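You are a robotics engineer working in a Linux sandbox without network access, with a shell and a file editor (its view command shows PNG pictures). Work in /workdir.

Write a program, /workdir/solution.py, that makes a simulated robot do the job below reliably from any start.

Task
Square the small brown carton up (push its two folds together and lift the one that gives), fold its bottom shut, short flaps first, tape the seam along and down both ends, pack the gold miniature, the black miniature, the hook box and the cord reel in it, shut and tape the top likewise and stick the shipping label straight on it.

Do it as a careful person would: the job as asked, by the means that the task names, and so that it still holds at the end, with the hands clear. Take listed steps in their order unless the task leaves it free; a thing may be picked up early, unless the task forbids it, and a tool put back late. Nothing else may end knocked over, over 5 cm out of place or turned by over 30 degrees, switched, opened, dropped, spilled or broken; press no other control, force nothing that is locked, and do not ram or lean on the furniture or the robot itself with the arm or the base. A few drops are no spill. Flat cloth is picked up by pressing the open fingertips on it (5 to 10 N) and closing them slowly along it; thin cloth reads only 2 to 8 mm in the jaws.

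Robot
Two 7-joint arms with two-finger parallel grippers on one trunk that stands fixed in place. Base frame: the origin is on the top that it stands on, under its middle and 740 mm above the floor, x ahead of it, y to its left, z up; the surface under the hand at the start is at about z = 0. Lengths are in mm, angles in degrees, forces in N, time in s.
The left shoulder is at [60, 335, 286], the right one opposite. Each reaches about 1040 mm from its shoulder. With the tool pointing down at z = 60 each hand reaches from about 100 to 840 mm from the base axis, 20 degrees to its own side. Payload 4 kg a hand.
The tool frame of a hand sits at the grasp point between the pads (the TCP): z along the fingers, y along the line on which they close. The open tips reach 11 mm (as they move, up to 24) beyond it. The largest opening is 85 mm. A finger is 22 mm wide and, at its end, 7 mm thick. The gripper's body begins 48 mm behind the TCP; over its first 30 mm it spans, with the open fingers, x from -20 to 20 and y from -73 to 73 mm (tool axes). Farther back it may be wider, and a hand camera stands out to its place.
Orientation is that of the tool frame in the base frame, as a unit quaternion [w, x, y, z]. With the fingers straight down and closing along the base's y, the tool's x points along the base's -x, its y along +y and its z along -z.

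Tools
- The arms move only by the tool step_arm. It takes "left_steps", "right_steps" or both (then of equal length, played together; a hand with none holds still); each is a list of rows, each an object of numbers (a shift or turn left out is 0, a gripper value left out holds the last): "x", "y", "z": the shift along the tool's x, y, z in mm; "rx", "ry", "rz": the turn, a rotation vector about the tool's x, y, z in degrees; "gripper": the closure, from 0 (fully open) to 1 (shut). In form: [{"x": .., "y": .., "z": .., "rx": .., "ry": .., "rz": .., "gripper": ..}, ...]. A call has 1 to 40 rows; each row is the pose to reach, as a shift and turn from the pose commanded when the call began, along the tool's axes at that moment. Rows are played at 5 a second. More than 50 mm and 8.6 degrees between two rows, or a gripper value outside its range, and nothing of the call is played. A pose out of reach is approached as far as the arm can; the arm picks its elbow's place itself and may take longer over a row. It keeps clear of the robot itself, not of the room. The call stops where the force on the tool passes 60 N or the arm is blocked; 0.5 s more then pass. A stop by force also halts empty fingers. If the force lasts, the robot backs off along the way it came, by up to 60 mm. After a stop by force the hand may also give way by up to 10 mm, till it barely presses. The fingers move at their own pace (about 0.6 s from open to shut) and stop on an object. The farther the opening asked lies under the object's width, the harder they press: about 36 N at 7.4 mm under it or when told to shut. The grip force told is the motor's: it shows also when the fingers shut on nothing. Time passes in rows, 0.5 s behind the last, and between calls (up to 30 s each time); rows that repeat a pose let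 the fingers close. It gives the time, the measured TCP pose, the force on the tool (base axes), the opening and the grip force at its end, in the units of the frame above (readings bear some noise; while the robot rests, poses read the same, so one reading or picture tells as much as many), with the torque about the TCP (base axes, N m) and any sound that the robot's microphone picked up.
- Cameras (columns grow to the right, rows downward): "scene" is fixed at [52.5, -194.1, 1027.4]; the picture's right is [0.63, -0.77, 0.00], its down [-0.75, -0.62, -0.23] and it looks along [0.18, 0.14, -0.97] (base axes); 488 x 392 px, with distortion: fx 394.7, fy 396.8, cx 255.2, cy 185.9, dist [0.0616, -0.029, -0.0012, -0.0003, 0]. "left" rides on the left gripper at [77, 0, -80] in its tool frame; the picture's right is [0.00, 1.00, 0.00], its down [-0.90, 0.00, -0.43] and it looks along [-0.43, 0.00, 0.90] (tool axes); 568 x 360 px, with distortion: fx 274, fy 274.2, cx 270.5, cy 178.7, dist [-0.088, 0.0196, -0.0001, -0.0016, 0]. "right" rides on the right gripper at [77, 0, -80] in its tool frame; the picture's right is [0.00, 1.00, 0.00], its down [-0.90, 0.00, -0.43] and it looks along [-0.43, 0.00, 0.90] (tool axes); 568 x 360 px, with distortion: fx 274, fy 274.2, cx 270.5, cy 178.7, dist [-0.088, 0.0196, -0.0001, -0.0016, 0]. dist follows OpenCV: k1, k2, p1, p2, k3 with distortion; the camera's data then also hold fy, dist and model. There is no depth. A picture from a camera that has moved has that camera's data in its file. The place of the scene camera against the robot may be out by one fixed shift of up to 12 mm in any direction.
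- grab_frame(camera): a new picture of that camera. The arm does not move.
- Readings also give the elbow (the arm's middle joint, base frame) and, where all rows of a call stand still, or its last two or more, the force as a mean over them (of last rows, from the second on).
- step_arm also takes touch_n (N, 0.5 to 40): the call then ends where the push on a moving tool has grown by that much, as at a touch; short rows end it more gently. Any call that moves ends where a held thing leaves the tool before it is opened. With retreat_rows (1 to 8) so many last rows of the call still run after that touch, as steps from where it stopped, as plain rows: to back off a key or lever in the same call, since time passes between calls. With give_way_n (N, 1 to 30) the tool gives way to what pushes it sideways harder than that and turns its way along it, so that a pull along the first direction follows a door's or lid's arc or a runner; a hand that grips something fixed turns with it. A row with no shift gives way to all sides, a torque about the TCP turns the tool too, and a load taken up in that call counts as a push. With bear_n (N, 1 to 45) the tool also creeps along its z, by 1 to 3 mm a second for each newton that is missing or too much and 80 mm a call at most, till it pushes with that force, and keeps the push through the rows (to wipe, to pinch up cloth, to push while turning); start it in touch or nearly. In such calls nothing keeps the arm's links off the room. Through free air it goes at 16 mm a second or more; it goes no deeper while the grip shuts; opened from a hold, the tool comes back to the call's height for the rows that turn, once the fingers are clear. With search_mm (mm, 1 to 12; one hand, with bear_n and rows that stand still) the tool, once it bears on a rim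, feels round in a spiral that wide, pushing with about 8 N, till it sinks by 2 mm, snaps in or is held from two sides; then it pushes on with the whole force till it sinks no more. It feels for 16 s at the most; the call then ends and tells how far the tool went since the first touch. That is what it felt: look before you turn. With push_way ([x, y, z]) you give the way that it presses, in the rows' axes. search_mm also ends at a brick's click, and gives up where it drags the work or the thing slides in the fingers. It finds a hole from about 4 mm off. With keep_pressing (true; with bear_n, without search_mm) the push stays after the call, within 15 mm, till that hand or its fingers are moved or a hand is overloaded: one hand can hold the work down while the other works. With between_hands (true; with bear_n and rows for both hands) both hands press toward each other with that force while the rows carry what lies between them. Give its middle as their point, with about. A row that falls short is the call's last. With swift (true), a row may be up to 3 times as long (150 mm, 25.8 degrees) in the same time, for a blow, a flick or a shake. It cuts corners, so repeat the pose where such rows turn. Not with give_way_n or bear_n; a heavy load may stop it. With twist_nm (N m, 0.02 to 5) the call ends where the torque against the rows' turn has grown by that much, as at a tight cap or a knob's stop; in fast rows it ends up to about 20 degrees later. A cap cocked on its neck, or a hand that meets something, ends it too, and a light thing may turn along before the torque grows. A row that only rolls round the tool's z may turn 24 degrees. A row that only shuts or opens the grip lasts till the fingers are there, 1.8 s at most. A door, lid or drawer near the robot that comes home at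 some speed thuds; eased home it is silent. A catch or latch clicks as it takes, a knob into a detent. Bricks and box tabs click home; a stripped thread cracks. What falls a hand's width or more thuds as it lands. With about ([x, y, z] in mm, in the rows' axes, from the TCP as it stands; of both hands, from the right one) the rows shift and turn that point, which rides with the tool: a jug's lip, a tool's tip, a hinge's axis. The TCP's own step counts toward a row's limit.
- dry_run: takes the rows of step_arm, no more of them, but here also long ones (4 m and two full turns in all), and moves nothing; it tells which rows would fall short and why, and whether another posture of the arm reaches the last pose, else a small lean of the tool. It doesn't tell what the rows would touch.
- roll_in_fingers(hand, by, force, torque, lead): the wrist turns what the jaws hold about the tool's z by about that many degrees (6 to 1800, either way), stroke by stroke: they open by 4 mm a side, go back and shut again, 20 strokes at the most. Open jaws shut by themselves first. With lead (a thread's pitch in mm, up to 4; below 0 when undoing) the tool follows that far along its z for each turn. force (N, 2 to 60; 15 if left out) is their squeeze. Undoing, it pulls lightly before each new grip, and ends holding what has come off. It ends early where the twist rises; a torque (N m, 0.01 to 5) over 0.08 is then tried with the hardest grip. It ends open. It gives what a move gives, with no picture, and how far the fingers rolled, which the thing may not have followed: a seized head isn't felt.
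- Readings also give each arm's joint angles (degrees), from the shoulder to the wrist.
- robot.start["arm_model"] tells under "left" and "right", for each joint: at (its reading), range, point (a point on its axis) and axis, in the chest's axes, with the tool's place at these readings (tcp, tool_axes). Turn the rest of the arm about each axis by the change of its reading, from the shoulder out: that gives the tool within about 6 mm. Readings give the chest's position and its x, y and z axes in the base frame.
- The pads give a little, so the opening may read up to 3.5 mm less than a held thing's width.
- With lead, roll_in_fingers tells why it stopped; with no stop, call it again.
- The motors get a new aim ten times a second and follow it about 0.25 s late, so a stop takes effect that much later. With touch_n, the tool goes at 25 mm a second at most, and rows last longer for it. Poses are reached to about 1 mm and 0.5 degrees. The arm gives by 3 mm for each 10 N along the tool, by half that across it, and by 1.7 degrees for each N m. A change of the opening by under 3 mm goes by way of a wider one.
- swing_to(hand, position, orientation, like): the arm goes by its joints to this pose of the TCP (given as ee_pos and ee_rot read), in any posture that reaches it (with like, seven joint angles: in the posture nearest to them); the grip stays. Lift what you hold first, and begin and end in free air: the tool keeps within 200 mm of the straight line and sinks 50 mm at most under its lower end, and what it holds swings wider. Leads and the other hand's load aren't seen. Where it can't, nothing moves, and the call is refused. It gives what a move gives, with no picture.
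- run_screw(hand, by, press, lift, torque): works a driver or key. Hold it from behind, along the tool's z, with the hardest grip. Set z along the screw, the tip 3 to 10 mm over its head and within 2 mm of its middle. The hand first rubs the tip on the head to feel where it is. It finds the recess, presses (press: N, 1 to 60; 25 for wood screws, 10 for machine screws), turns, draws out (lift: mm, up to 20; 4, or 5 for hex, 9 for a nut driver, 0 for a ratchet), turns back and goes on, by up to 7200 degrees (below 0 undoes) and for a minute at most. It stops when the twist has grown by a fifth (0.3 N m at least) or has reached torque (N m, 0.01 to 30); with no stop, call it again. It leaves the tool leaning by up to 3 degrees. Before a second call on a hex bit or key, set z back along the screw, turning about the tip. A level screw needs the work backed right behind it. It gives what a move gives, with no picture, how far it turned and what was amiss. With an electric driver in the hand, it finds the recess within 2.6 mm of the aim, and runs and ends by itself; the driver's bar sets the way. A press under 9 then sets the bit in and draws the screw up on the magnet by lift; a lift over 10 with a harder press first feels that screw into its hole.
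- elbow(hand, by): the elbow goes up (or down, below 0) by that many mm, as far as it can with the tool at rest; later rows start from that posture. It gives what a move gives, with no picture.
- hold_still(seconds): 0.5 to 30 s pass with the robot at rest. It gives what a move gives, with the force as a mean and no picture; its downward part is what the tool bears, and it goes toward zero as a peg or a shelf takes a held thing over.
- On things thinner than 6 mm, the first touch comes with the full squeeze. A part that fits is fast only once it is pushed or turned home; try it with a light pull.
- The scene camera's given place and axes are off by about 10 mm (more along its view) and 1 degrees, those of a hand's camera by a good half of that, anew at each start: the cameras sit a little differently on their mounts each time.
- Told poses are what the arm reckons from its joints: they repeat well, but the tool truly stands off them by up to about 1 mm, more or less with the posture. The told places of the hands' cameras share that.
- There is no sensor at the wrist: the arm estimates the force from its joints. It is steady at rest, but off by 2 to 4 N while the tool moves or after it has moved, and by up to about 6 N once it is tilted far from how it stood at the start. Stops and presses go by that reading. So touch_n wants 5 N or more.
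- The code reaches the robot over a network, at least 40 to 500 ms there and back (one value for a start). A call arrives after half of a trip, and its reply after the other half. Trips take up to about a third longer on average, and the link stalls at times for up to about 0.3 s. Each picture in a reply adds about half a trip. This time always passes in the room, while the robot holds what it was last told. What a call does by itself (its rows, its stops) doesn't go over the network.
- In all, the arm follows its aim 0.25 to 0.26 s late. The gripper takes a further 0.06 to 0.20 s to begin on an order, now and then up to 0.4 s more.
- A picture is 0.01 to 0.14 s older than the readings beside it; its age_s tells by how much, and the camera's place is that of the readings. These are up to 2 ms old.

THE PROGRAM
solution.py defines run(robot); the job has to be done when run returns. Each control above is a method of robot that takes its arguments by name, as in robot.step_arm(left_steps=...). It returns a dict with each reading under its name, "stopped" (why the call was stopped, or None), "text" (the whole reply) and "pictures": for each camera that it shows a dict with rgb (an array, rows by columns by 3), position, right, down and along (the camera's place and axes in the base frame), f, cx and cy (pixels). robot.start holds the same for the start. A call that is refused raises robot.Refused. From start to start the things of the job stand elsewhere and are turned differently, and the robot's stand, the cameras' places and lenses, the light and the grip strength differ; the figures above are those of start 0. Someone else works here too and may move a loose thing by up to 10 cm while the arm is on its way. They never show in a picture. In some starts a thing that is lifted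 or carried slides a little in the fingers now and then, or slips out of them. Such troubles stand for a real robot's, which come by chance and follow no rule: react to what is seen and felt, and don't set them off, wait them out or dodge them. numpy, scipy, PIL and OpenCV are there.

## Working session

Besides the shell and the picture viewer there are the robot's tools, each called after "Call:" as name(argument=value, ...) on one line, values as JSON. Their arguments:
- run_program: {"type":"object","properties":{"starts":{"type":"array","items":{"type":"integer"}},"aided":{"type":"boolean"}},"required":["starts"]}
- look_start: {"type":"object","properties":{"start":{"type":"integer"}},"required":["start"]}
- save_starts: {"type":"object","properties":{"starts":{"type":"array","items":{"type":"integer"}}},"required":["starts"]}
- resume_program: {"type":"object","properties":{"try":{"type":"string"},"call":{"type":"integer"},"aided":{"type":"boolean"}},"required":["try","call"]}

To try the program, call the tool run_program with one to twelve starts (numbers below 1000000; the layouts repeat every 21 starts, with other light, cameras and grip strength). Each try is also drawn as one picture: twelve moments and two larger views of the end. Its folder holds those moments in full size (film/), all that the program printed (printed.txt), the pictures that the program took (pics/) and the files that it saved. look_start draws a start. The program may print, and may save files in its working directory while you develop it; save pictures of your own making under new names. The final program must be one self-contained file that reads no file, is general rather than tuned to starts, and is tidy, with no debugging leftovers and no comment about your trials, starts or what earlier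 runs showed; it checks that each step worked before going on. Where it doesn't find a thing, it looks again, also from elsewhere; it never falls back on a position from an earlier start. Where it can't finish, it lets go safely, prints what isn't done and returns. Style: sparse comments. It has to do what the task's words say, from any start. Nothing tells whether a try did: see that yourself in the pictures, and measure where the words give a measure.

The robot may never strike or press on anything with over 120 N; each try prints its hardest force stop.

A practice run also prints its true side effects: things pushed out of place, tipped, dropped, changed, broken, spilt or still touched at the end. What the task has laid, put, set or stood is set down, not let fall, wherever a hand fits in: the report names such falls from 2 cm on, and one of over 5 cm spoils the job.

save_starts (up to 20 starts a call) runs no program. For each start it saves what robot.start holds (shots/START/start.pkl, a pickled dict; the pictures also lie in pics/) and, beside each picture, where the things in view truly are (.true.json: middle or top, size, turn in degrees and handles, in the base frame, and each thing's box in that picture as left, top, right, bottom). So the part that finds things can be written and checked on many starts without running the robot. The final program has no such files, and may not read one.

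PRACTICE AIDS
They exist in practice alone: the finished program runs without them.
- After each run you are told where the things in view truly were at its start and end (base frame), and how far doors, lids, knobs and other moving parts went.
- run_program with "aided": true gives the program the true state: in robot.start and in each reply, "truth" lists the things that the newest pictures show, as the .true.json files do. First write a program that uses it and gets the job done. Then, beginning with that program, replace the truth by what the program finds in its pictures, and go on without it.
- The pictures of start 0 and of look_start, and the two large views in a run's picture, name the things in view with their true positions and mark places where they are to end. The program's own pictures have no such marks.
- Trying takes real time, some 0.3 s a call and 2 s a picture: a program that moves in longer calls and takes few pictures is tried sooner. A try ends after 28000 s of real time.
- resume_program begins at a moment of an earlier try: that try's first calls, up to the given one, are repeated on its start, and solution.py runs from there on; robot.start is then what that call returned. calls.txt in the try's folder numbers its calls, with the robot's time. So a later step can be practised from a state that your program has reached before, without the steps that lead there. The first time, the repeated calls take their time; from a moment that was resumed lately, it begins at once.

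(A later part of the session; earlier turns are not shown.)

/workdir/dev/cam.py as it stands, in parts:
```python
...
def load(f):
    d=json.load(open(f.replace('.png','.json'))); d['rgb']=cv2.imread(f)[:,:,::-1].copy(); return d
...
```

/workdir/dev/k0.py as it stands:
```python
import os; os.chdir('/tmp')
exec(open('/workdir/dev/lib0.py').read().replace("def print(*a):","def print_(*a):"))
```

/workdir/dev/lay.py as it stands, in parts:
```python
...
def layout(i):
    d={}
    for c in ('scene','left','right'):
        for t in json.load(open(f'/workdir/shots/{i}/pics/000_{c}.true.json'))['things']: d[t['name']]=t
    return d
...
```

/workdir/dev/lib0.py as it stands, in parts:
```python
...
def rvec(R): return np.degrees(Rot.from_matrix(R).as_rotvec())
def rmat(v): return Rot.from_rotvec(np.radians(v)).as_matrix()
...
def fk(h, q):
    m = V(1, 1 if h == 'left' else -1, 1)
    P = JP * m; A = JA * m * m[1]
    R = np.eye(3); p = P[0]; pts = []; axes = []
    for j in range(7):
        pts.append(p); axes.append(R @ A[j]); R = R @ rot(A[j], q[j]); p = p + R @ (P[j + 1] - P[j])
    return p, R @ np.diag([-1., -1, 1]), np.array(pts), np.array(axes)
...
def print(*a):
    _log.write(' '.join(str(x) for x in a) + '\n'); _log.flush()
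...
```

```bash
cd /workdir; for d in runs/0*; do echo $d $(ls $d/pics | grep png | tr '\n' ' '); done; cat dev/mont.py; ls dev; ls pics | head
```

```text
runs/002_start8 000_left.png 000_right.png 000_scene.png 002_right.png 005_right.png 007_right.png 010_right.png 013_right.png 015_right.png 017_right.png 020_right.png 023_left.png 025_left.png 026_scene.png
runs/003_start8 000_left.png 000_right.png 000_scene.png 005_scene.png 008_scene.png 010_scene.png 012_scene.png 014_scene.png 015_right.png
runs/004_start8 000_left.png 000_right.png 000_scene.png 008_scene.png 014_scene.png 015_right.png 016_left.png 021_scene.png
runs/005_start8 000_left.png 000_right.png 000_scene.png 009_scene.png 019_scene.png 020_right.png 021_left.png 024_scene.png 026_scene.png 028_scene.png 030_scene.png 031_right.png 032_left.png
runs/006_start8 022_left.png 039_scene.png 040_right.png 041_left.png
runs/007_start8 023_left.png 031_left.png 039_scene.png 040_right.png 041_left.png
runs/008_start8 000_left.png 000_right.png 000_scene.png 011_scene.png 017_left.png 026_scene.png 027_right.png 028_left.png
runs/009_start8 029_left.png 035_scene.png
runs/010_start8 000_left.png 000_right.png 000_scene.png 012_scene.png 026_scene.png 027_right.png 028_left.png 035_scene.png
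runs/011_start8 027_scene.png 032_scene.png 053_scene.png
runs/012_start8 013_scene.png 024_scene.png 025_right.png 031_scene.png 043_scene.png
runs/013_start8 000_left.png 000_right.png 000_scene.png 005_right.png 008_right.png 012_right.png 020_left.png 021_scene.png 023_left.png
runs/014_start8 021_left.png 025_left.png 027_left.png 029_left.png 032_left.png 034_left.png 036_left.png 039_left.png 041_left.png 043_left.png 045_left.png 048_left.png 049_scene.png
runs/015_start8 023_left.png 025_left.png 027_left.png 030_left.png 031_scene.png 033_left.png 035_left.png 038_left.png 039_scene.png
runs/016_start8 026_left.png 029_left.png 033_left.png 035_left.png 040_left.png 042_left.png 048_left.png 050_left.png 055_left.png 057_left.png 058_scene.png
runs/017_start8 025_scene.png 027_scene.png
runs/018_start8 025_scene.png 032_scene.png 035_scene.png
import sys, cv2, numpy as np, glob, os
# usage: mont.py out cols scale [flip] files...
out, cols, sc = sys.argv[1], int(sys.argv[2]), float(sys.argv[3])
fs = sys.argv[4:]; flip = fs[0] == 'flip'
if flip: fs = fs[1:]
ims = []
for f in fs:
    im = cv2.imread(f)
    if flip and 'scene' not in f: im = im[::-1, ::-1]
    im = cv2.resize(im, None, fx=sc, fy=sc, interpolation=cv2.INTER_CUBIC if sc > 1 else cv2.INTER_AREA)
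    cv2.putText(im, os.path.basename(f)[:-4], (4, 16), 0, 0.5, (0, 255, 255), 1)
    ims.append(im)
H = max(i.shape[0] for i in ims); W = max(i.shape[1] for i in ims)
rows = -(-len(ims) // cols)
M = np.zeros((H * rows, W * cols, 3), np.uint8)
for k, im in enumerate(ims):
    r, c = divmod(k, cols); M[r * H:r * H + im.shape[0], c * W:c * W + im.shape[1]] = im
cv2.imwrite(out, M)
cam.py
k0.py
last.sh
lay.py
lib0.py
log.sh
mont.py
```

```bash
cd /workdir; python3 dev/mont.py a.png 3 1 runs/002_start8/pics/{002,005,007,010,013,015}_right.png; python3 dev/mont.py b.png 3 1 runs/014_start8/pics/{021,025,029}_left.png runs/016_start8/pics/{026,035,048}_left.png
```

```text
(no output)
```

View /workdir/a.png

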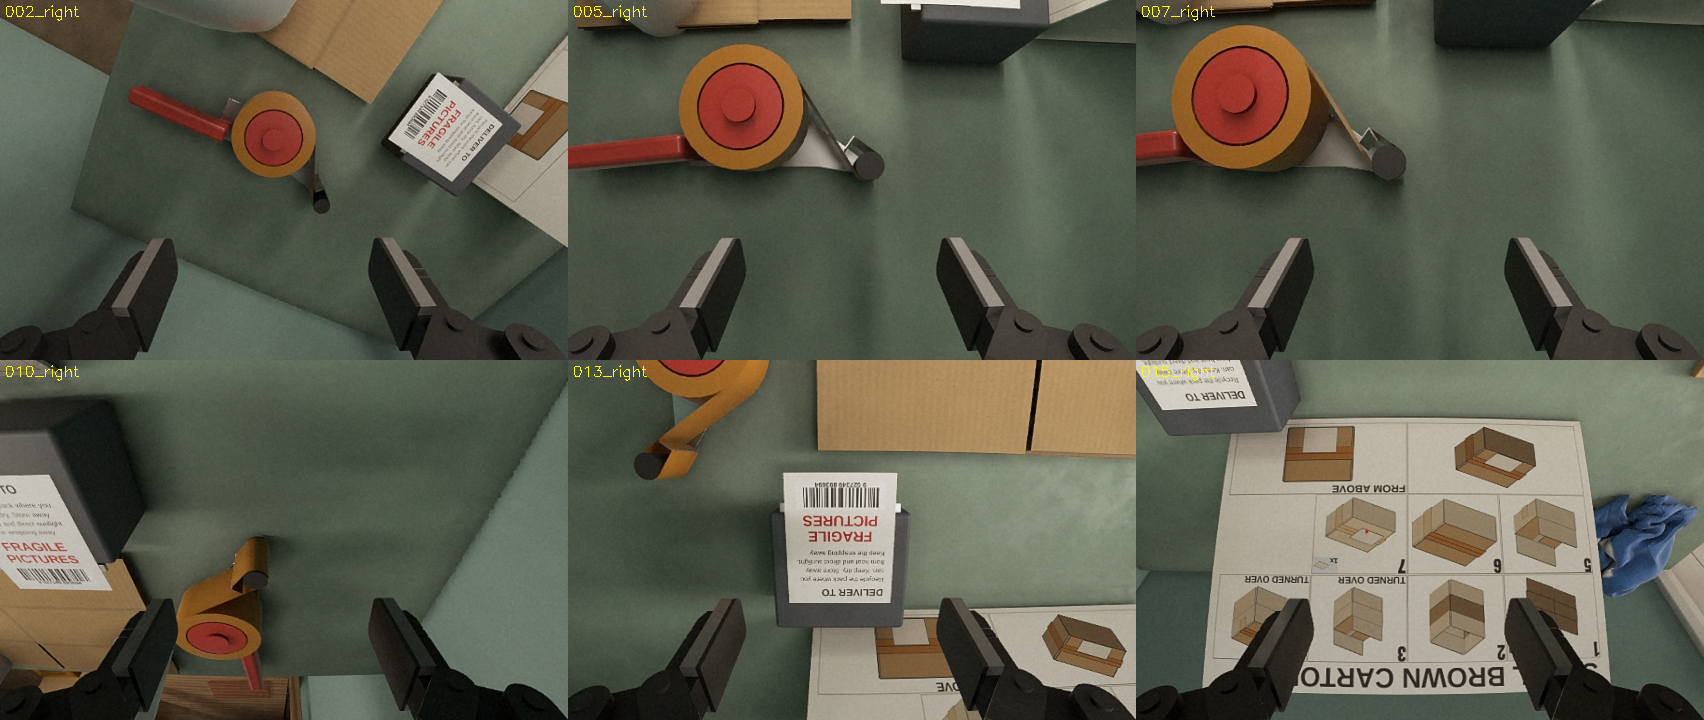

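View /workdir/b.png

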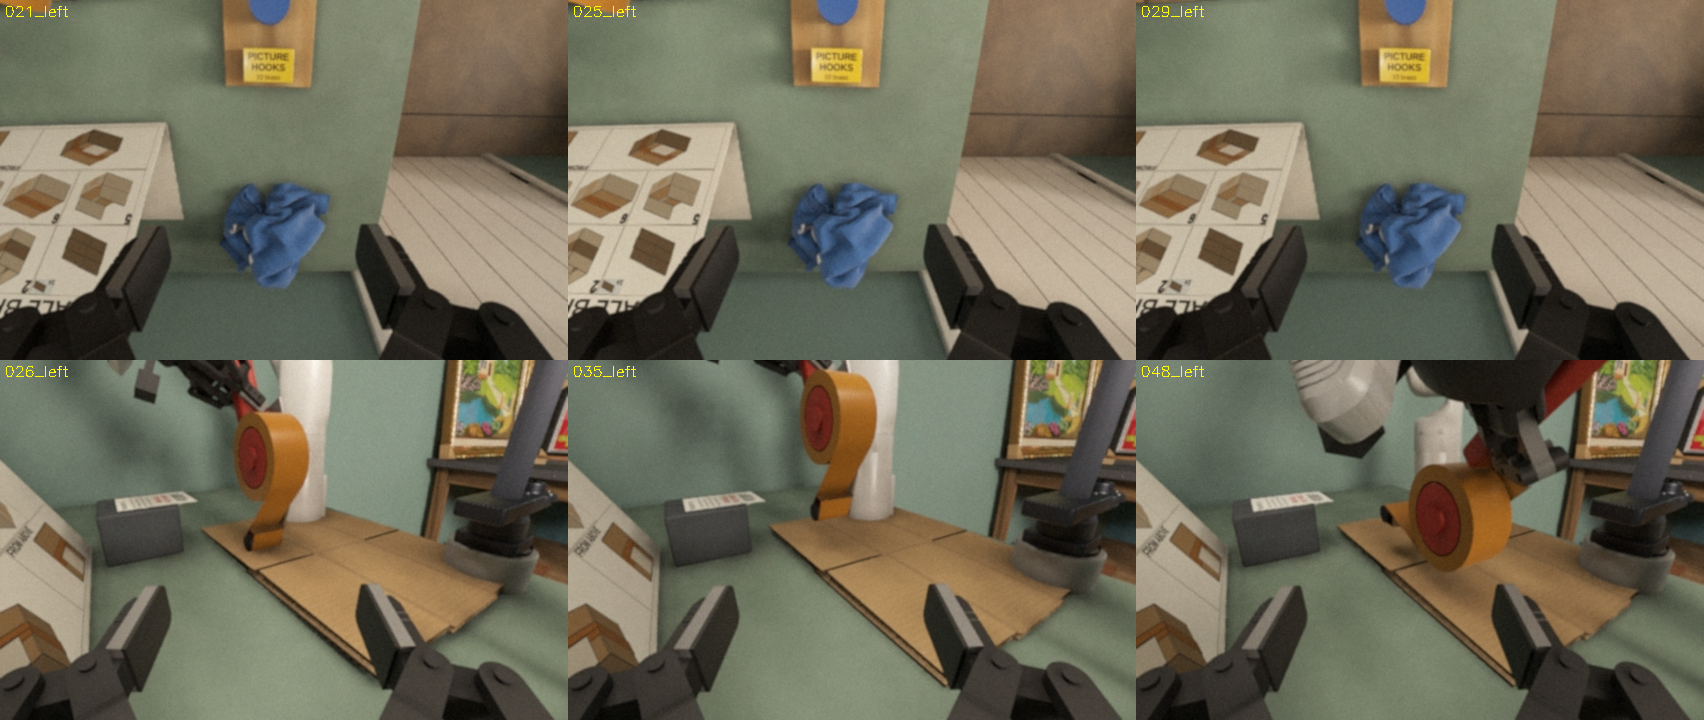

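```bash
cd /workdir; cat runs/018_start8/log.txt | sed 's/  */ /g; s/\[ /[/g' | cut -c1-200; cat runs/012_start8/log.txt | sed 's/  */ /g; s/\[ /[/g' | cut -c1-200 | grep -v wall; cat runs/010_start8/log.txt | sed 's/  */ /g; s/\[ /[/g' | cut -c1-200 | head -24; sed -n '/^def run/,/up = /p' runs/010_start8/solution.py
```

```text
 40.3 move l p [298. -4.3 29.1] d [5. 9.4 -0.4] F [7.1 16.5 4.6] w 49.2 q [23 42 -29 118 14 19 149] 
 40.3 move r p [150.9 -379.4 25.7] d [-1.5 -5. 0.3] F [-9.1 -18.3 1.3] w 0.0 q [-25 43 3 139 -2 33 -88] 
 48.8 move l p [299. -3.1 246.2] d [1.8 2.4 3. ] F [-0.2 1.9 9.2] w 45.5 q [6 20 -48 104 0 56 155] 
 48.8 move r p [227.7 -226.5 26.2] d [-0.6 -1.2 -1. ] F [-3.7 -7.3 0. ] w 0.0 q [-24 47 -21 135 -22 29 -84] 
 50.8 move l p [280.8 -38.4 249. ] d [0.9 1.1 2.5] F [1.7 0.4 5.3] w 45.9 q [13 22 -48 101 2 55 149] 
 50.8 move r p [214.7 -251.9 27.2] d [0. 0.2 0. ] F [-1.3 -1. 1.1] w 0.0 q [-27 47 -18 137 -19 30 -81] 
 T bW=90 body [269.0, -15.0, 114.0] yaw 61.0 tilt 90 lW=90 rW=90
{'name': 'small brown carton back wall', 'centre': [183.0, -188.0, 114.0], 'moves': 'turns', 'axis': [-0.89, 0.45, 0.0], 'pivot': [184.0, -186.0, 4.0], 'now': 89.6, 'shut_open': [90.0, 0.0]} {'name': 
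outer tip 94.66098459800862 18.770217060701512 219.59819983150936
 57.3 move l p [280.2 3.7 169.2] d [0.3 1.6 -0.8] F [-6.3 -1.8 5.5] w 45.1 q [-39 111 -83 117 25 38 176] 
 57.3 move r p [179.4 -224.2 186.3] d [-0.1 0.4 -0.8] F [-2.3 -0.5 0. ] w 0.0 q [-46 17 -28 141 -27 60 -72] 
 T bW=136 body [223.0, -71.0, 79.0] yaw -117.0 tilt 44 lW=44 rW=44
 58.7 move l p [281.1 5.4 170.1] d [0.1 1. 0.1] F [-5.3 -2.9 6.5] w 0.0 q [-39 112 -84 117 27 39 174] 
 T bW=166 body [236.0, -50.0, 13.0] yaw -118.0 tilt 6 lW=14 rW=14
 60.9 move l p [286.2 2.3 186.4] d [0. 1. 0.3] F [-2. -0.5 2.4] w 0.0 q [-19 72 -89 106 30 58 143] 
 T bW=169 body [236.0, -50.0, 8.0] yaw -118.0 tilt 3 lW=11 rW=11
 62.6 move l p [286.8 2.6 185.4] d [0.9 1.9 -0.7] F [-1.7 -0.8 3.1] w 0.0 q [-19 72 -89 106 30 57 144] 
 62.6 move r p [186.6 -209.3 186.8] d [-0.1 1. -0.3] F [-1.9 -2.2 0.1] w 0.0 q [-43 17 -30 140 -29 59 -74] 
 T bW=170 body [236.0, -49.0, 5.0] yaw -118.0 tilt 2 lW=10 rW=10
 T bW=170 body [236.0, -49.0, 5.0] yaw -118.0 tilt 2 in [195.0, -31.0, 101.0] -118.0 lW=10 rW=10
 68.5 move l p [246.1 -26. 186.3] d [0.1 1.4 0.2] F [-2.2 -0.9 2.7] w 0.0 q [-22 54 -80 130 31 16 118] 
 68.5 move r p [251.5 -258.7 186. ] d [0.7 0.9 0.1] F [-2.2 -0.1 1.3] w 0.0 q [-54 37 -50 121 -9 67 -8] 
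 T bW=172 body [236.0, -49.0, 2.0] yaw -118.0 tilt 0 in [196.0, -28.0, 99.0] -118.0 lW=8 rW=8
 32.4 move l p [306.7 12.9 38.5] d [0.1 0.9 -0.1] F [-0.5 -0.5 1.9] w 44.8 q [17 42 -32 120 13 20 153] 
 34.5 move l p [307.1 13.4 28.4] d [0. 0. 0.] F [-3.4 -0.8 3.1] w 44.8 q [18 43 -31 120 14 18 153] in row 8 (left hand): the force on the tool changed by as much 
 35.3 move l p [306.3 11.3 29.6] d [-0.3 -0.7 0.2] F [-1.5 0.2 1.7] w 44.8 q [18 43 -31 120 14 18 153] 
 38.5 move l p [297.3 -5.3 29.4] d [0. 0. 0.] F [0.2 1.6 0.7] w 45.1 q [22 43 -30 119 14 18 150] in row 13 (left hand): the force on the tool changed by as muc 
 40.3 move l p [297.9 -4.5 29.3] d [4.8 9. -0.1] F [7.2 16.4 5.1] w 49.2 q [23 42 -29 118 14 19 149] 
 40.3 move r p [150.8 -379.1 25.9] d [-1.9 -6.2 0.5] F [-9.4 -18.8 1.3] w 0.0 q [-24 42 3 139 -2 33 -88] 
 45.9 move l p [298.1 -4. 187.1] d [1.7 3. 1. ] F [2.9 4.5 3.8] w 46.2 q [10 25 -45 110 4 45 153] 
 45.9 move r p [178.2 -323.8 24.4] d [-1.1 -3. -0.2] F [-4.8 -8.2 0.4] w 0.0 q [-22 43 -4 138 -10 33 -88] 
plan 46
 49.7 move l p [298.4 -4.6 235.8] d [1.5 1.4 2.7] F [-0.3 2.6 8. ] w 45.9 q [7 21 -48 104 1 54 155] 
 49.7 move r p [209.4 -260.9 24.5] d [-2.4 -3.9 4.3] F [-5.6 -10.9 11.8] w 0.0 q [-34 49 -20 137 -17 29 -78] 
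plan 70
 52.5 move l p [296.5 -7.9 248.7] d [0.9 0.8 2.8] F [-0.9 1.3 6.1] w 45.5 q [7 20 -48 103 1 56 154] 
 52.5 move r p [229.5 -217.7 24.3] d [-5.1 -5.4 6.4] F [-6.5 -18.7 19.3] w 0.0 q [-35 54 -27 136 -22 26 -74] 
plan 86
 54.9 move l p [271.3 -56.2 245.2] d [0. 0.2 2.1] F [-0.4 -0.8 6.1] w 46.2 q [16 23 -47 100 4 54 145] 
 54.9 move r p [212.5 -249.8 24.2] d [-0.9 4. 6.3] F [5.1 10.1 18.7] w 0.0 q [-42 54 -24 138 -18 28 -69] 
plan 100
 56.8 move l p [254.3 -88.7 234.6] d [-0.1 0.7 1.5] F [0.7 -0.9 4.4] w 46.6 q [24 25 -44 99 5 52 140] 
 56.8 move r p [197.4 -278.1 24.3] d [-1.5 4.3 6.4] F [4.8 10.1 18.5] w 0.0 q [-46 53 -20 138 -14 30 -66] 
plan 110
 58.8 move l p [238.1 -119.3 217.9] d [-0.6 1.1 1. ] F [0.6 -2.7 5.7] w 46.6 q [31 28 -42 97 8 50 135] 
 58.8 move r p [182.9 -306.4 24.4] d [-1.5 4.5 6.5] F [5.4 9.8 17.5] w 0.0 q [-50 52 -18 137 -10 33 -64] 
plan 120
 60.5 move l p [250.4 -94.7 238.6] d [-0.8 1.1 1.2] F [-1.6 -2.1 3. ] w 45.1 q [25 26 -44 98 6 53 139] 
plan 112
 62.0 move l p [263.9 -68.6 247.6] d [-0.5 1.2 0.7] F [1.1 -1.9 3.5] w 45.1 q [20 23 -46 99 4 55 144] 
plan 104
 63.6 move l p [278.2 -41.3 252.2] d [0. 1.6 0. ] F [-0.8 0.6 3.2] w 45.1 q [14 22 -47 101 2 56 149] 
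plan 96
 65.2 move l p [292.1 -14.1 253.3] d [0. 1.4 0. ] F [0.1 -0.3 2.7] w 45.1 q [8 20 -48 102 0 56 154] 
plan 88
 66.7 move l p [297.4 -4.1 252.3] d [0.2 1.4 2.2] F [-1.6 0. 6.2] w 45.1 q [6 20 -48 103 0 57 156] 
plan 80
 68.3 move l p [297. -5.1 244.1] d [0. 0.8 1.5] F [-0.2 1.1 4.1] w 48.1 q [7 21 -48 104 0 55 155] 
plan 72
 71.0 move l p [296.7 -4.7 293.1] d [-0.3 1.2 0.5] F [-0.1 -2.1 1.8] w 45.1 q [4 17 -50 98 -2 64 156] 
 6.1 swing l p [163.7 61.8 156.9] d [0. 0. 0.] F [-0.5 1.1 2.4] w 85.1 q [47 20 -4 120 -19 56 52] 
 18.1 swing r p [173.9 -392.1 155.9] d [0. 0. 0.] F [-1.6 1.1 -0.2] w 85.1 q [-11 19 1 131 8 64 -83] 
 20.0 move l p [163.9 61.8 157. ] d [0.2 0. 0.1] F [-0.1 1.5 1.6] w 0.0 q [47 20 -4 120 -19 56 52] 
 20.0 move r p [173.9 -392. 155.9] d [0. 0.1 0. ] F [-1.4 1.3 -0.5] w 0.0 q [-11 19 1 131 8 64 -83] 
 21.8 move l p [164. 63.2 26.9] d [0.1 1.2 -0.4] F [-0.3 0.9 1.9] w 0.0 q [46 38 -6 126 -25 32 62] 
 21.8 move r p [172.5 -392. 25.6] d [-1. 0. -0.2] F [-1.1 0.7 0.4] w 0.0 q [-11 43 2 136 10 36 -87] 
 23.5 move l p [163.6 51. 27.7] d [-0.3 4.5 0.4] F [0.9 8.5 2.5] w 0.0 q [48 39 -6 124 -24 34 60] 
 23.5 move r p [173.3 -380.6 25.5] d [-0.2 -2.1 -0.3] F [-1.5 -7.5 1.3] w 0.0 q [-9 42 1 136 9 35 -89] 
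 27.5 move l p [337.4 8.8 27.6] d [2.3 4. 0.3] F [3.2 6. 2.7] w 0.0 q [43 51 -2 88 -5 62 75] 
 27.5 move r p [150. -379.5 25.5] d [-0.7 -1.3 -0.3] F [-3.6 -5.6 1.4] w 0.0 q [-25 43 3 139 -2 33 -87] 
 28.7 move l p [343.7 21.3 108.3] d [0.2 0. 1. ] F [-0.3 1. 0.7] w 0.0 q [42 43 -1 87 -5 72 76] 
 28.7 move r p [148.7 -381.3 25.5] d [-0.4 0.1 -0.3] F [-0.9 -0.1 1.2] w 0.0 q [-26 43 3 139 -2 33 -86] 
 T back bottom flap=0; back top flap=0; back wall=178; front bottom flap=0; front top flap=0; inside:[199.0, -56.0, 99.0] yaw -117.0 tilt None; left bottom flap=0; left top flap=0; left wall=2
 32.4 move l p [297.2 -6.7 35.1] d [0.6 0.9 0.4] F [-0.4 0. 2.3] w 85.1 q [22 42 -30 119 11 19 153] 
 34.7 move l p [297.3 -6.8 23.5] d [0. 0. 0.] F [-4. -1.3 2. ] w 85.1 q [23 43 -28 119 12 17 152] in row 9 (left hand): the force on the tool changed by as much 
 35.5 move l p [296.8 -7.6 23.8] d [0.2 -0. -0.7] F [-0.1 -1.2 3. ] w 85.1 q [23 43 -29 119 12 16 152] 
 38.8 move l p [288.1 -25.5 23.6] d [0. 0. 0.] F [-0.1 1.3 0.8] w 85.1 q [27 43 -28 118 11 17 150] in row 14 (left hand): the force on the tool changed by as muc 
 40.5 move l p [288.5 -22.7 22.8] d [4.6 11. -0.8] F [7.5 18.5 2.7] w 85.5 q [27 43 -27 118 11 18 149] 
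 40.5 move r p [151. -379.6 25.5] d [-2.3 -6.4 -0.3] F [-10.1 -19.5 0.9] w 0.0 q [-24 42 3 139 -2 33 -88] 
 46.1 move l p [289.2 -22.8 182.5] d [1.8 4.2 0.6] F [2.1 3.5 3.5] w 85.5 q [16 26 -41 109 2 44 152] 
 46.1 move r p [178.5 -323. 24.3] d [-1.7 -2.7 -1.4] F [-4.2 -4.6 0.9] w 0.0 q [-17 43 -2 138 -10 34 -92] 
 T back bottom flap=0; back top flap=0; back wall=132; front bottom flap=0; front top flap=0; inside:[182.0, -88.0, 149.0] yaw -117.0 tilt None; left bottom flap=0; left top flap=0; left wall=48
 48.5 move l p [290.9 -21.3 217.8] d [3.1 4.8 3.7] F [1.8 5.4 9.1] w 85.5 q [14 22 -43 106 1 50 153] 
 48.5 move r p [201.3 -278.2 45.6] d [-2.2 -3.5 -0.3] F [-4.9 -9.5 0. ] w 0.0 q [-26 41 -14 137 -16 35 -84] 
def run(robot):
    b = Bot(robot)
    c, u, n = flat(robot.start)
    def hands(c, u, n, gl, gr):
        RL = frame(-0.4 * n - Z, -u); RR = frame(-0.68 * n - Z, -u)
        return (tip(c + u * (205 + 11 + gl) + 40 * n + 5 * Z, RL), RL, 1), (tip(c - u * (205 + 11 + gr) + 45 * n + 6 * Z, RR), RR, 1)
    up = lambda t, d: (t[0] + d * Z,) + t[1:]
```

```bash
cd /workdir; cat > dev/k1.py <<'EOF'
exec(open('/workdir/dev/k0.py').read())
def follow(h, q, poses, step=20, ang=5, W=None):
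    q = np.array(q, float); out = []
    for p, R in [t[:2] for t in poses]:
        p0, R0 = fk(h, q)[:2]; r = rvec(R0.T @ R)
        n = max(1, int(np.linalg.norm(p - p0) / step), int(np.linalg.norm(r) / ang))
        for i in range(1, n + 1):
            pt, Rt = p0 + (p - p0) * i / n, R0 @ rmat(r * i / n)
            for it in range(4):
                p1, R1, pts, ax = fk(h, q)
                e = np.r_[(pt - p1) / 300, np.radians(rvec(Rt @ R1.T))]
                J = np.vstack([np.cross(ax, p1 - pts).T / 300, ax.T])
                if W is not None: J = J * W
                dq = J.T @ np.linalg.solve(J @ J.T + 1e-5 * np.eye(6), e)
                q += np.degrees(dq * (1 if W is None else W))
        out.append(q.copy())
    return out
EOF
cat > /tmp/t.py <<'EOF'
exec(open('/workdir/dev/k1.py').read())
T = [('left',[42,43,-1,87,-5,72,76],[22,42,-30,119,11,19,153]),('left',[23,42,-29,118,14,19,149],[6,20,-48,104,0,56,155]),('right',[-25,43,3,139,-2,33,-88],[-24,47,-21,135,-22,29,-84]),
('right',[-43,17,-30,140,-29,59,-74],[-54,37,-50,121,-9,67,-8]),('left',[-39,112,-84,117,27,39,174],[-19,72,-89,106,30,58,143]),('left',[48,39,-6,124,-24,34,60],[43,51,-2,88,-5,62,75]),('left',[6,20,-48,104,0,56,155],[31,28,-42,97,8,50,135])]
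for h,a,b in T:
    print(h, np.round(follow(h,a,[fk(h,b)[:2]])[0]), b)
EOF
python3 /tmp/t.py
```

```text
left [ 20.  43. -33. 119.  17.  19. 148.] [22, 42, -30, 119, 11, 19, 153]
left [  7.  20. -47. 104.  -1.  56. 156.] [6, 20, -48, 104, 0, 56, 155]
right [-24.  47. -22. 135. -21.  29. -85.] [-24, 47, -21, 135, -22, 29, -84]
right [-53.  36. -49. 121. -10.  67.  -7.] [-54, 37, -50, 121, -9, 67, -8]
left [-19.  67. -84. 106.  23.  55. 150.] [-19, 72, -89, 106, 30, 58, 143]
left [43. 51. -2. 88. -5. 62. 75.] [43, 51, -2, 88, -5, 62, 75]
left [ 31.  28. -43.  97.   9.  50. 135.] [31, 28, -42, 97, 8, 50, 135]
```

```bash
cd /workdir; cat dev/lay.py; python3 - <<'EOF'
import pickle
s=pickle.load(open('/workdir/shots/8/start.pkl','rb'))
print(s.keys())
import sys; sys.path.insert(0,'dev')
from lay import layout
for i in range(20):
    L=layout(i)
    print(i, {k[:9]:(int(v['centre'][0]),int(v['centre'][1]),int(v['yaw'])) for k,v in L.items() if k in('gold miniature','black miniature','hook box','label feeder','carton leaflet','tape gun','order board')})
EOF
```

```text
import json, numpy as np, cv2
def layout(i):
    d={}
    for c in ('scene','left','right'):
        for t in json.load(open(f'/workdir/shots/{i}/pics/000_{c}.true.json'))['things']: d[t['name']]=t
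    return d
def rect(c,sz,yaw):
    a=np.radians(yaw);u=np.array([np.cos(a),np.sin(a)]);v=np.array([-u[1],u[0]])
    return np.array([np.array(c[:2])+u*sz[0]/2*i+v*sz[1]/2*j for i,j in((1,1),(1,-1),(-1,-1),(-1,1))])
def carton(d):
    t=d['small brown carton inside'];a=np.radians(t['yaw']);u=np.array([np.cos(a),np.sin(a)]);v=np.array([-u[1],u[0]])
    return np.array(t['top'][:2])+v*45+u*95,t['yaw']
if __name__=='__main__':
    ims=[]
    for i in range(20):
        d=layout(i); im=np.full((300,460,3),255,np.uint8)
        P=lambda p:np.round(np.c_[(420-np.atleast_2d(p)[:,1])*.42,(620-np.atleast_2d(p)[:,0])*.42]).astype(np.int32)
        for g in range(-600,700,100):
            cv2.polylines(im,[P([[g,-700],[g,500]]),P([[-100,g],[700,g]])],False,(235,235,235) if g else (200,200,200))
        for n in ('order board','carton leaflet','label feeder','gold miniature','black miniature','red tape gun'):
            if n in d: cv2.polylines(im,[P(rect(d[n]['centre'],d[n]['size'],d[n]['yaw']))],True,(0,0,0))
        c,y=carton(d); cv2.polylines(im,[P(rect(c,(410,291),y))],True,(0,100,200),2)
        for p in ((0,0),(60,330),(60,-330)): cv2.circle(im,tuple(P(p)[0].tolist()),21,(200,0,0),1)
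        cv2.putText(im,str(i),(5,20),0,.7,(0,0,255),2); ims.append(im)
    cv2.imwrite('/workdir/a.png',np.vstack([np.hstack(ims[r*4:r*4+4]) for r in range(5)]))
dict_keys(['stopped', 'text', 'time', 'left_ee_pos', 'left_ee_rot', 'left_force', 'left_torque', 'left_grip_width', 'left_grip_force', 'left_joint angles', 'left_elbow', 'right_ee_pos', 'right_ee_rot', 'right_force', 'right_torque', 'right_grip_width', 'right_grip_force', 'right_joint angles', 'right_elbow', 'chest position', 'chest axes', 'pictures', 'arm_model'])
0 {'gold mini': (44, 195, 89), 'black min': (109, 194, 89), 'hook box': (257, 192, 89), 'carton le': (583, -138, -88), 'label fee': (338, -310, -86), 'order boa': (154, 194, 89)}
1 {'gold mini': (495, 265, -71), 'black min': (433, 243, -71), 'hook box': (294, 194, -71), 'carton le': (578, -120, -85), 'label fee': (349, -320, -99), 'order boa': (391, 228, -71)}
2 {'gold mini': (409, 155, -95), 'black min': (344, 161, -95), 'hook box': (197, 175, -95), 'carton le': (559, -202, -97), 'label fee': (349, -307, -92), 'order boa': (299, 165, -95)}
3 {'gold mini': (233, 102, -180), 'black min': (232, 167, -180), 'hook box': (231, 315, -180), 'carton le': (575, -177, -82), 'order boa': (232, 212, -180), 'label fee': (349, -328, -88)}
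4 {'gold mini': (329, 290, -14), 'black min': (314, 227, -14), 'hook box': (279, 83, -14), 'carton le': (583, -163, -87), 'label fee': (365, -308, -91), 'order boa': (304, 183, -14)}
5 {'gold mini': (305, 116, -150), 'black min': (273, 173, -150), 'hook box': (200, 302, -150), 'carton le': (540, -166, -90), 'order boa': (251, 212, -150), 'label fee': (365, -346, -90)}
6 {'gold mini': (355, 199, -93), 'black min': (290, 203, -93), 'hook box': (143, 211, -93), 'carton le': (538, -243, -94), 'label fee': (342, -360, -102), 'order boa': (246, 205, -93)}
7 {'gold mini': (373, 191, -75), 'black min': (310, 175, -75), 'hook box': (167, 138, -75), 'carton le': (564, -176, -87), 'label fee': (364, -344, -92), 'order boa': (266, 164, -75)}
8 {'gold mini': (143, 219, 89), 'black min': (208, 217, 89), 'hook box': (356, 213, 89), 'carton le': (540, -166, -90), 'label fee': (365, -346, -90), 'order boa': (253, 216, 89)}
9 {'gold mini': (469, 240, -63), 'black min': (411, 210, -63), 'hook box': (279, 143, -63), 'carton le': (540, -166, -90), 'order boa': (371, 190, -63), 'label fee': (365, -346, -90)}
10 {'gold mini': (278, 171, -77), 'black min': (215, 157, -77), 'hook box': (71, 124, -77), 'label fee': (347, -363, -83), 'carton le': (568, -243, -90)}
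11 {'gold mini': (305, 86, 172), 'black min': (314, 151, 172), 'hook box': (334, 297, 172), 'carton le': (536, -96, -90), 'label fee': (355, -323, -84), 'order boa': (320, 195, 172)}
12 {'gold mini': (250, 284, 51), 'black min': (300, 243, 51), 'hook box': (415, 150, 51), 'carton le': (540, -166, -90), 'order boa': (335, 215, 51), 'label fee': (365, -346, -90)}
13 {'gold mini': (191, 164, 94), 'black min': (256, 169, 94), 'hook box': (404, 179, 94), 'carton le': (540, -166, -90), 'order boa': (301, 172, 94), 'label fee': (365, -346, -90)}
14 {'gold mini': (329, 177, -95), 'black min': (264, 183, -95), 'hook box': (117, 196, -95), 'carton le': (570, -52, -90), 'label fee': (346, -267, -93), 'order boa': (219, 187, -95)}
15 {'gold mini': (202, 111, 152), 'black min': (232, 168, 152), 'hook box': (301, 300, 152), 'carton le': (563, -140, -99), 'order boa': (253, 208, 152), 'label fee': (355, -326, -88)}
16 {'gold mini': (398, 312, -15), 'black min': (381, 250, -15), 'hook box': (343, 107, -15), 'carton le': (540, -166, -90), 'label fee': (365, -346, -90), 'order boa': (370, 206, -15)}
17 {'gold mini': (376, 236, -83), 'black min': (312, 228, -83), 'hook box': (165, 211, -83), 'carton le': (558, -111, -93), 'label fee': (350, -315, -84), 'order boa': (267, 223, -83)}
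18 {'gold mini': (150, 155, 93), 'black min': (215, 159, 93), 'hook box': (363, 166, 93), 'carton le': (540, -166, -90), 'order boa': (260, 161, 93), 'label fee': (365, -346, -90)}
19 {'gold mini': (368, 125, -110), 'black min': (306, 147, -110), 'hook box': (167, 196, -110), 'carton le': (579, -137, -83), 'label fee': (365, -346, -90), 'order boa': (264, 162, -110)}
```

```bash
cd /workdir; cat > dev/sim.py <<'EOF'
"""offline kinematic stand-in for the robot: min-norm IK + clearance report."""
import numpy as np, pickle, sys
from scipy.spatial.transform import Rotation as Rot
sys.path.insert(0, '/workdir/dev')
from lay import layout
X, Y, Z = np.eye(3)
def rot(a, d):
    x, y, z = a; t = np.radians(d); K = np.array([[0, -z, y], [z, 0, -x], [-y, x, 0]])
    return np.eye(3) + np.sin(t) * K + (1 - np.cos(t)) * K @ K
def rv(R):
    v = np.array([R[2, 1] - R[1, 2], R[0, 2] - R[2, 0], R[1, 0] - R[0, 1]]) / 2; s = np.linalg.norm(v); c = (np.trace(R) - 1) / 2
    if c < -0.9: return Rot.from_matrix(R).as_rotvec()
    return v * (np.arctan2(s, c) / s if s > 1e-9 else 1)
def rm(v):
    a = np.linalg.norm(v); return rot(v / a, np.degrees(a)) if a > 1e-9 else np.eye(3)
JP = np.array([[60, 330, 157.6], [60, 335.4, 285.9], [60, 341.8, 496.3], [60, 335.4, 706.6], [60, 329, 915], [60, 328.8, 1021], [60, 328.7, 1188.4], [60, 328.7, 1330.5]])
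JA = np.array([-Z, Y, Z, Y, Z, Y, Z])
LO = np.array([-175, -126, -175, 2, -175, -117, -175.]); HI = np.array([175, 126, 175, 145, 175, 117, 175.])
def fk(h, q):
    m = np.array([1, 1 if h == 'left' else -1, 1]); P = JP * m; A = JA * m * m[1]
    R = np.eye(3); p = P[0]; pts = []; axes = []
    for j in range(7):
        pts.append(p); axes.append(R @ A[j]); R = R @ rot(A[j], q[j]); p = p + R @ (P[j + 1] - P[j])
    return p, R @ np.diag([-1., -1, 1]), np.array(pts), np.array(axes)
def track(h, q, pt, Rt, its=3):
    for it in range(its):
        p1, R1, pts, ax = fk(h, q)
        e = np.r_[(pt - p1) / 300, rv(Rt @ R1.T)]
        if np.abs(e).max() < 3e-4: break
        J = np.vstack([np.cross(ax, p1 - pts).T / 300, ax.T])
        dq = J.T @ np.linalg.solve(J @ J.T + 2e-4 * np.eye(6), e)
        q = q + np.degrees(dq * min(1, 0.3 / np.abs(dq).max()))
    return q
def spheres(h, q, w):
    p, R, pts, ax = fk(h, q); r = np.interp(w, [0, 20, 45, 65, 85], [24, 23.7, 21.5, 17.5, 11]); k = 43 + w * 0.12
    S = [(x, s * (w / 2 + 4), z, 5.5, 0) for s in (-1, 1) for x in (-6, 6) for z in (r - 5, r - 18, r - 32)]
    S += [(0, s * (w / 2 + 12), r - 48, 14, 1) for s in (-1, 1)] + [(0, y, -65, 20, 1) for y in (-k, -k / 2, 0, k / 2, k)]
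    S += [(0, 0, -105, 40, 2), (0, 0, -135, 42, 2), (77, 0, -80, 21, 3), (55, 0, -105, 16, 3), (42, 20, -152, 25, 4), (42, -20, -152, 25, 4)]
    S += [(0, 0, z, 42, 5) for z in (-180, -225, -270)] + [(0, 0, -309, 50, 5)]
    S = np.array(S); S[:, :3] = p + S[:, :3] @ R.T
    A = [np.r_[pts[5] + (pts[3] - pts[5]) * t, 44, 6] for t in np.linspace(.15, .85, 6)] + [np.r_[pts[3], 58, 7]]
    A += [np.r_[pts[3] + (pts[1] - pts[3]) * t, 46, 8] for t in np.linspace(.12, .88, 7)]
    A += [np.r_[pts[1][:2], z, 48, 9] for z in (286, 230, 175, 120, 70)]
    return np.vstack([S, A])
PART = 'finger knuckle body camera bump wrist forearm elbow upper column'.split()
def dbox(P, c, R, half):
    d = np.abs((P - c) @ R) - half
    return np.linalg.norm(np.maximum(d, 0), axis=1) + np.minimum(d.max(1), 0)
def dseg(P, a, b):
    t = np.clip((P - a) @ (b - a) / ((b - a) @ (b - a)), 0, 1); return np.linalg.norm(P - a - t[:, None] * (b - a), axis=1)
class Refused(Exception): pass
class Fake:
    Refused = Refused
    def __init__(s, i, verbose=True):
        s.start = pickle.load(open(f'/workdir/shots/{i}/start.pkl', 'rb')); s.L = L = layout(i); s.start['truth'] = list(L.values())
        s.q = {h: np.array(s.start[h + '_joint angles'], float) for h in ('left', 'right')}; s.w = {'left': 85., 'right': 85.}
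        s.cmd = {h: fk(h, s.q[h])[:2] for h in s.q}; s.t = 0; s.verbose = verbose; s.worst = {}; s.tag = ''
        s.obs = {'table': lambda P: P[:, 2], 'rwall': lambda P: P[:, 1] + 700, 'bwall': lambda P: 750 - P[:, 0],
                 'cabinet': lambda P: dbox(P, np.array([700, 500, 900.]), np.eye(3), np.array([170, 400, 300.])),
                 'mast': lambda P: np.minimum(np.minimum(dseg(P, np.zeros(3), 60 * Z) - 52, dbox(P, np.array([20, 0, 100.]), np.eye(3), np.array([60, 45, 12.]))), dseg(P, 100 * Z, np.array([-130, 0, 900.])) - 28)}
        for n, t in L.items():
            if n in ('label feeder', 'gold miniature', 'black miniature', 'hook box', 'cord reel', 'order board', 'red tape gun'):
                s.obs[n] = lambda P, t=t: dbox(P, np.array(t['centre']), rot(Z, t['yaw']), np.array(t['size']) / 2)
        t = L['carton leaflet']
        def leaf(P, t=t):
            Q = (P - np.r_[t['centre'][:2], 0]) @ rot(Z, t['yaw'])
            d = np.c_[np.abs(Q[:, 0]) - 210, (np.abs(Q[:, 1]) * 265 + Q[:, 2] * 96 - 96 * 265) / 282, Q[:, 2] - 265]
            return np.linalg.norm(np.maximum(d, 0), axis=1) + np.minimum(d.max(1), 0)
        s.obs['leaflet'] = leaf; s.carton = None; s.load = {}; s.path = []
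    def note(s, k, v):
        if v < s.now.get(k, 1e9): s.now[k] = v
    def check(s, hands):
        S = {h: spheres(h, s.q[h], s.w[h]) for h in s.q}
        for h, (pts) in s.load.items():
            p, R = fk(h, s.q[h])[:2]; S[h] = np.vstack([S[h], np.c_[p + pts[:, :3] @ R.T, pts[:, 3], np.zeros(len(pts))]])
        for h in hands:
            A = S[h]; A = A[A[:, 4] < 9]
            for n, f in s.obs.items():
                d = f(A[:, :3]) - A[:, 3]
                if n == 'table': d[A[:, 4] == 0] += 99
                i = d.argmin(); s.note(f'{h[0]}.{PART[int(A[i, 4])]}/{n}', d[i])
            if s.carton is not None:
                B = A[A[:, 4] > 0]; d = dbox(B[:, :3], *s.carton) - B[:, 3]; i = d.argmin(); s.note(f'{h[0]}.{PART[int(B[i, 4])]}/carton', d[i] + 10)
            B = A[A[:, 4] <= 5]; C = S[h][S[h][:, 4] >= 8]
            d = np.linalg.norm(B[:, None, :3] - C[None, :, :3], axis=2) - B[:, 3:4] - C[:, 3]; s.note(f'{h[0]}.self', d.min() - 10)
            m = np.minimum(s.q[h] - LO, HI - s.q[h]); s.note(f'{h[0]}.q{m.argmin() + 1}', m.min() + 17)
            s.note(f'{h[0]}.short', 21 - np.linalg.norm(fk(h, s.q[h])[0] - s.aim[h]) / 2)
        A, B = S['left'], S['right']; d = np.linalg.norm(A[:, None, :3] - B[None, :, :3], axis=2) - A[:, 3:4] - B[:, 3]
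        i, j = np.unravel_index(d.argmin(), d.shape); s.note(f'arms {PART[int(A[i, 4])]}/{PART[int(B[j, 4])]}', d.min() - 5)
    def reply(s, hands=(), what=''):
        r = {'stopped': None, 'text': '', 'time': s.t, 'pictures': {}, 'truth': s.start['truth']}
        for h in s.q:
            p, R, pts, _ = fk(h, s.q[h]); x, y, z, w = Rot.from_matrix(R).as_quat()
            r.update({h + '_ee_pos': p, h + '_ee_rot': [w, x, y, z], h + '_force': [0, 0, 0], h + '_torque': [0, 0, 0], h + '_grip_width': s.w[h], h + '_grip_force': 0, h + '_joint angles': s.q[h].copy(), h + '_elbow': pts[3]})
        if hands:
            bad = {k: v for k, v in s.now.items() if v < 20}
            for k, v in bad.items(): s.worst[s.tag, k] = min(v, s.worst.get((s.tag, k), 99))
            if s.verbose: print(f'{s.t:6.1f} {s.tag} {what}', *[f"{h[0]}{np.round(s.q[h]).astype(int).tolist()}".replace(' ', '') for h in hands], *[f'{k}={v:.0f}' for k, v in bad.items()])
        return r
    def step_arm(s, left_steps=None, right_steps=None, **kw):
        rows = {h: x for h, x in (('left', left_steps), ('right', right_steps)) if x}; s.now = {}; base = dict(s.cmd); s.aim = {}
        n = len(next(iter(rows.values()))); assert n <= 40
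        for i in range(n):
            for h in rows:
                r = rows[h][i]; p0, R0 = base[h]
                p = p0 + R0 @ [r.get(k, 0) for k in 'xyz']; R = R0 @ rm(np.radians([r.get(k, 0) for k in ('rx', 'ry', 'rz')]))
                a = np.degrees(rv(s.cmd[h][1].T @ R))
                assert np.linalg.norm(p - s.cmd[h][0]) <= 50 and (np.linalg.norm(a) <= 8.6 or (np.hypot(*a[:2]) < .01 and abs(a[2]) <= 24)), 'row too long'
                s.q[h] = track(h, s.q[h], p, R, 5); s.cmd[h] = p, R; s.aim[h] = p
                if 'gripper' in r: s.w[h] = 85 * (1 - r['gripper'])
            s.check(list(rows)); s.t += 0.2
        s.t += 0.7
        return s.reply(list(rows))
    def swing_to(s, hand, position, orientation, like=None):
        w, x, y, z = orientation; R = Rot.from_quat([x, y, z, w]).as_matrix(); p = np.array(position); s.now = {}
        q1 = track(hand, np.array(like if like is not None else s.q[hand], float), p, R, 40); q0 = s.q[hand]; s.aim = {}
        for k in np.linspace(0, 1, 15):
            s.q[hand] = q0 + (q1 - q0) * k; s.aim[hand] = p if k == 1 else fk(hand, s.q[hand])[0]; s.check([hand])
        s.cmd[hand] = p, R; s.t += 1 + np.abs(q1 - q0).max() / 20
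        return s.reply([hand], 'swing')
    def grab_frame(s, camera): return {'pictures': {}, 'truth': s.start['truth'], 'time': s.t}
    def hold_still(s, seconds): s.t += seconds; return s.reply()
if __name__ == '__main__':
    import os; src = open(sys.argv[1]).read(); os.chdir('/tmp')
    for i in map(int, sys.argv[2:]):
        g = {'SIM': True}; exec(src, g); f = Fake(i, len(sys.argv) == 3); g['run'](f)
        if not f.verbose: print(i, f'{f.t:.0f}s', *[f'{t}:{k}={v:.0f}' for (t, k), v in f.worst.items() if v < 12])
EOF
python3 - <<'EOF'
import sys; sys.path.insert(0,'/workdir/dev')
from lay import *
print([k for k in layout(8)]); print([ (i,layout(i).get('red tape gun',{}).get('centre')) for i in range(20)])
EOF
```

```text
['gold miniature', 'small brown carton inside', 'black miniature', 'hook box', 'cord reel', 'shipping label', 'carton leaflet', 'label feeder', 'small brown carton front top flap', 'small brown carton left top flap', 'small brown carton back top flap', 'order board', 'blue team shirt', 'small brown carton left wall', 'small brown carton back wall']
[(0, None), (1, None), (2, None), (3, None), (4, None), (5, None), (6, None), (7, None), (8, None), (9, None), (10, [200.0, -533.0, 29.0]), (11, None), (12, None), (13, None), (14, None), (15, None), (16, None), (17, None), (18, None), (19, None)]
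```

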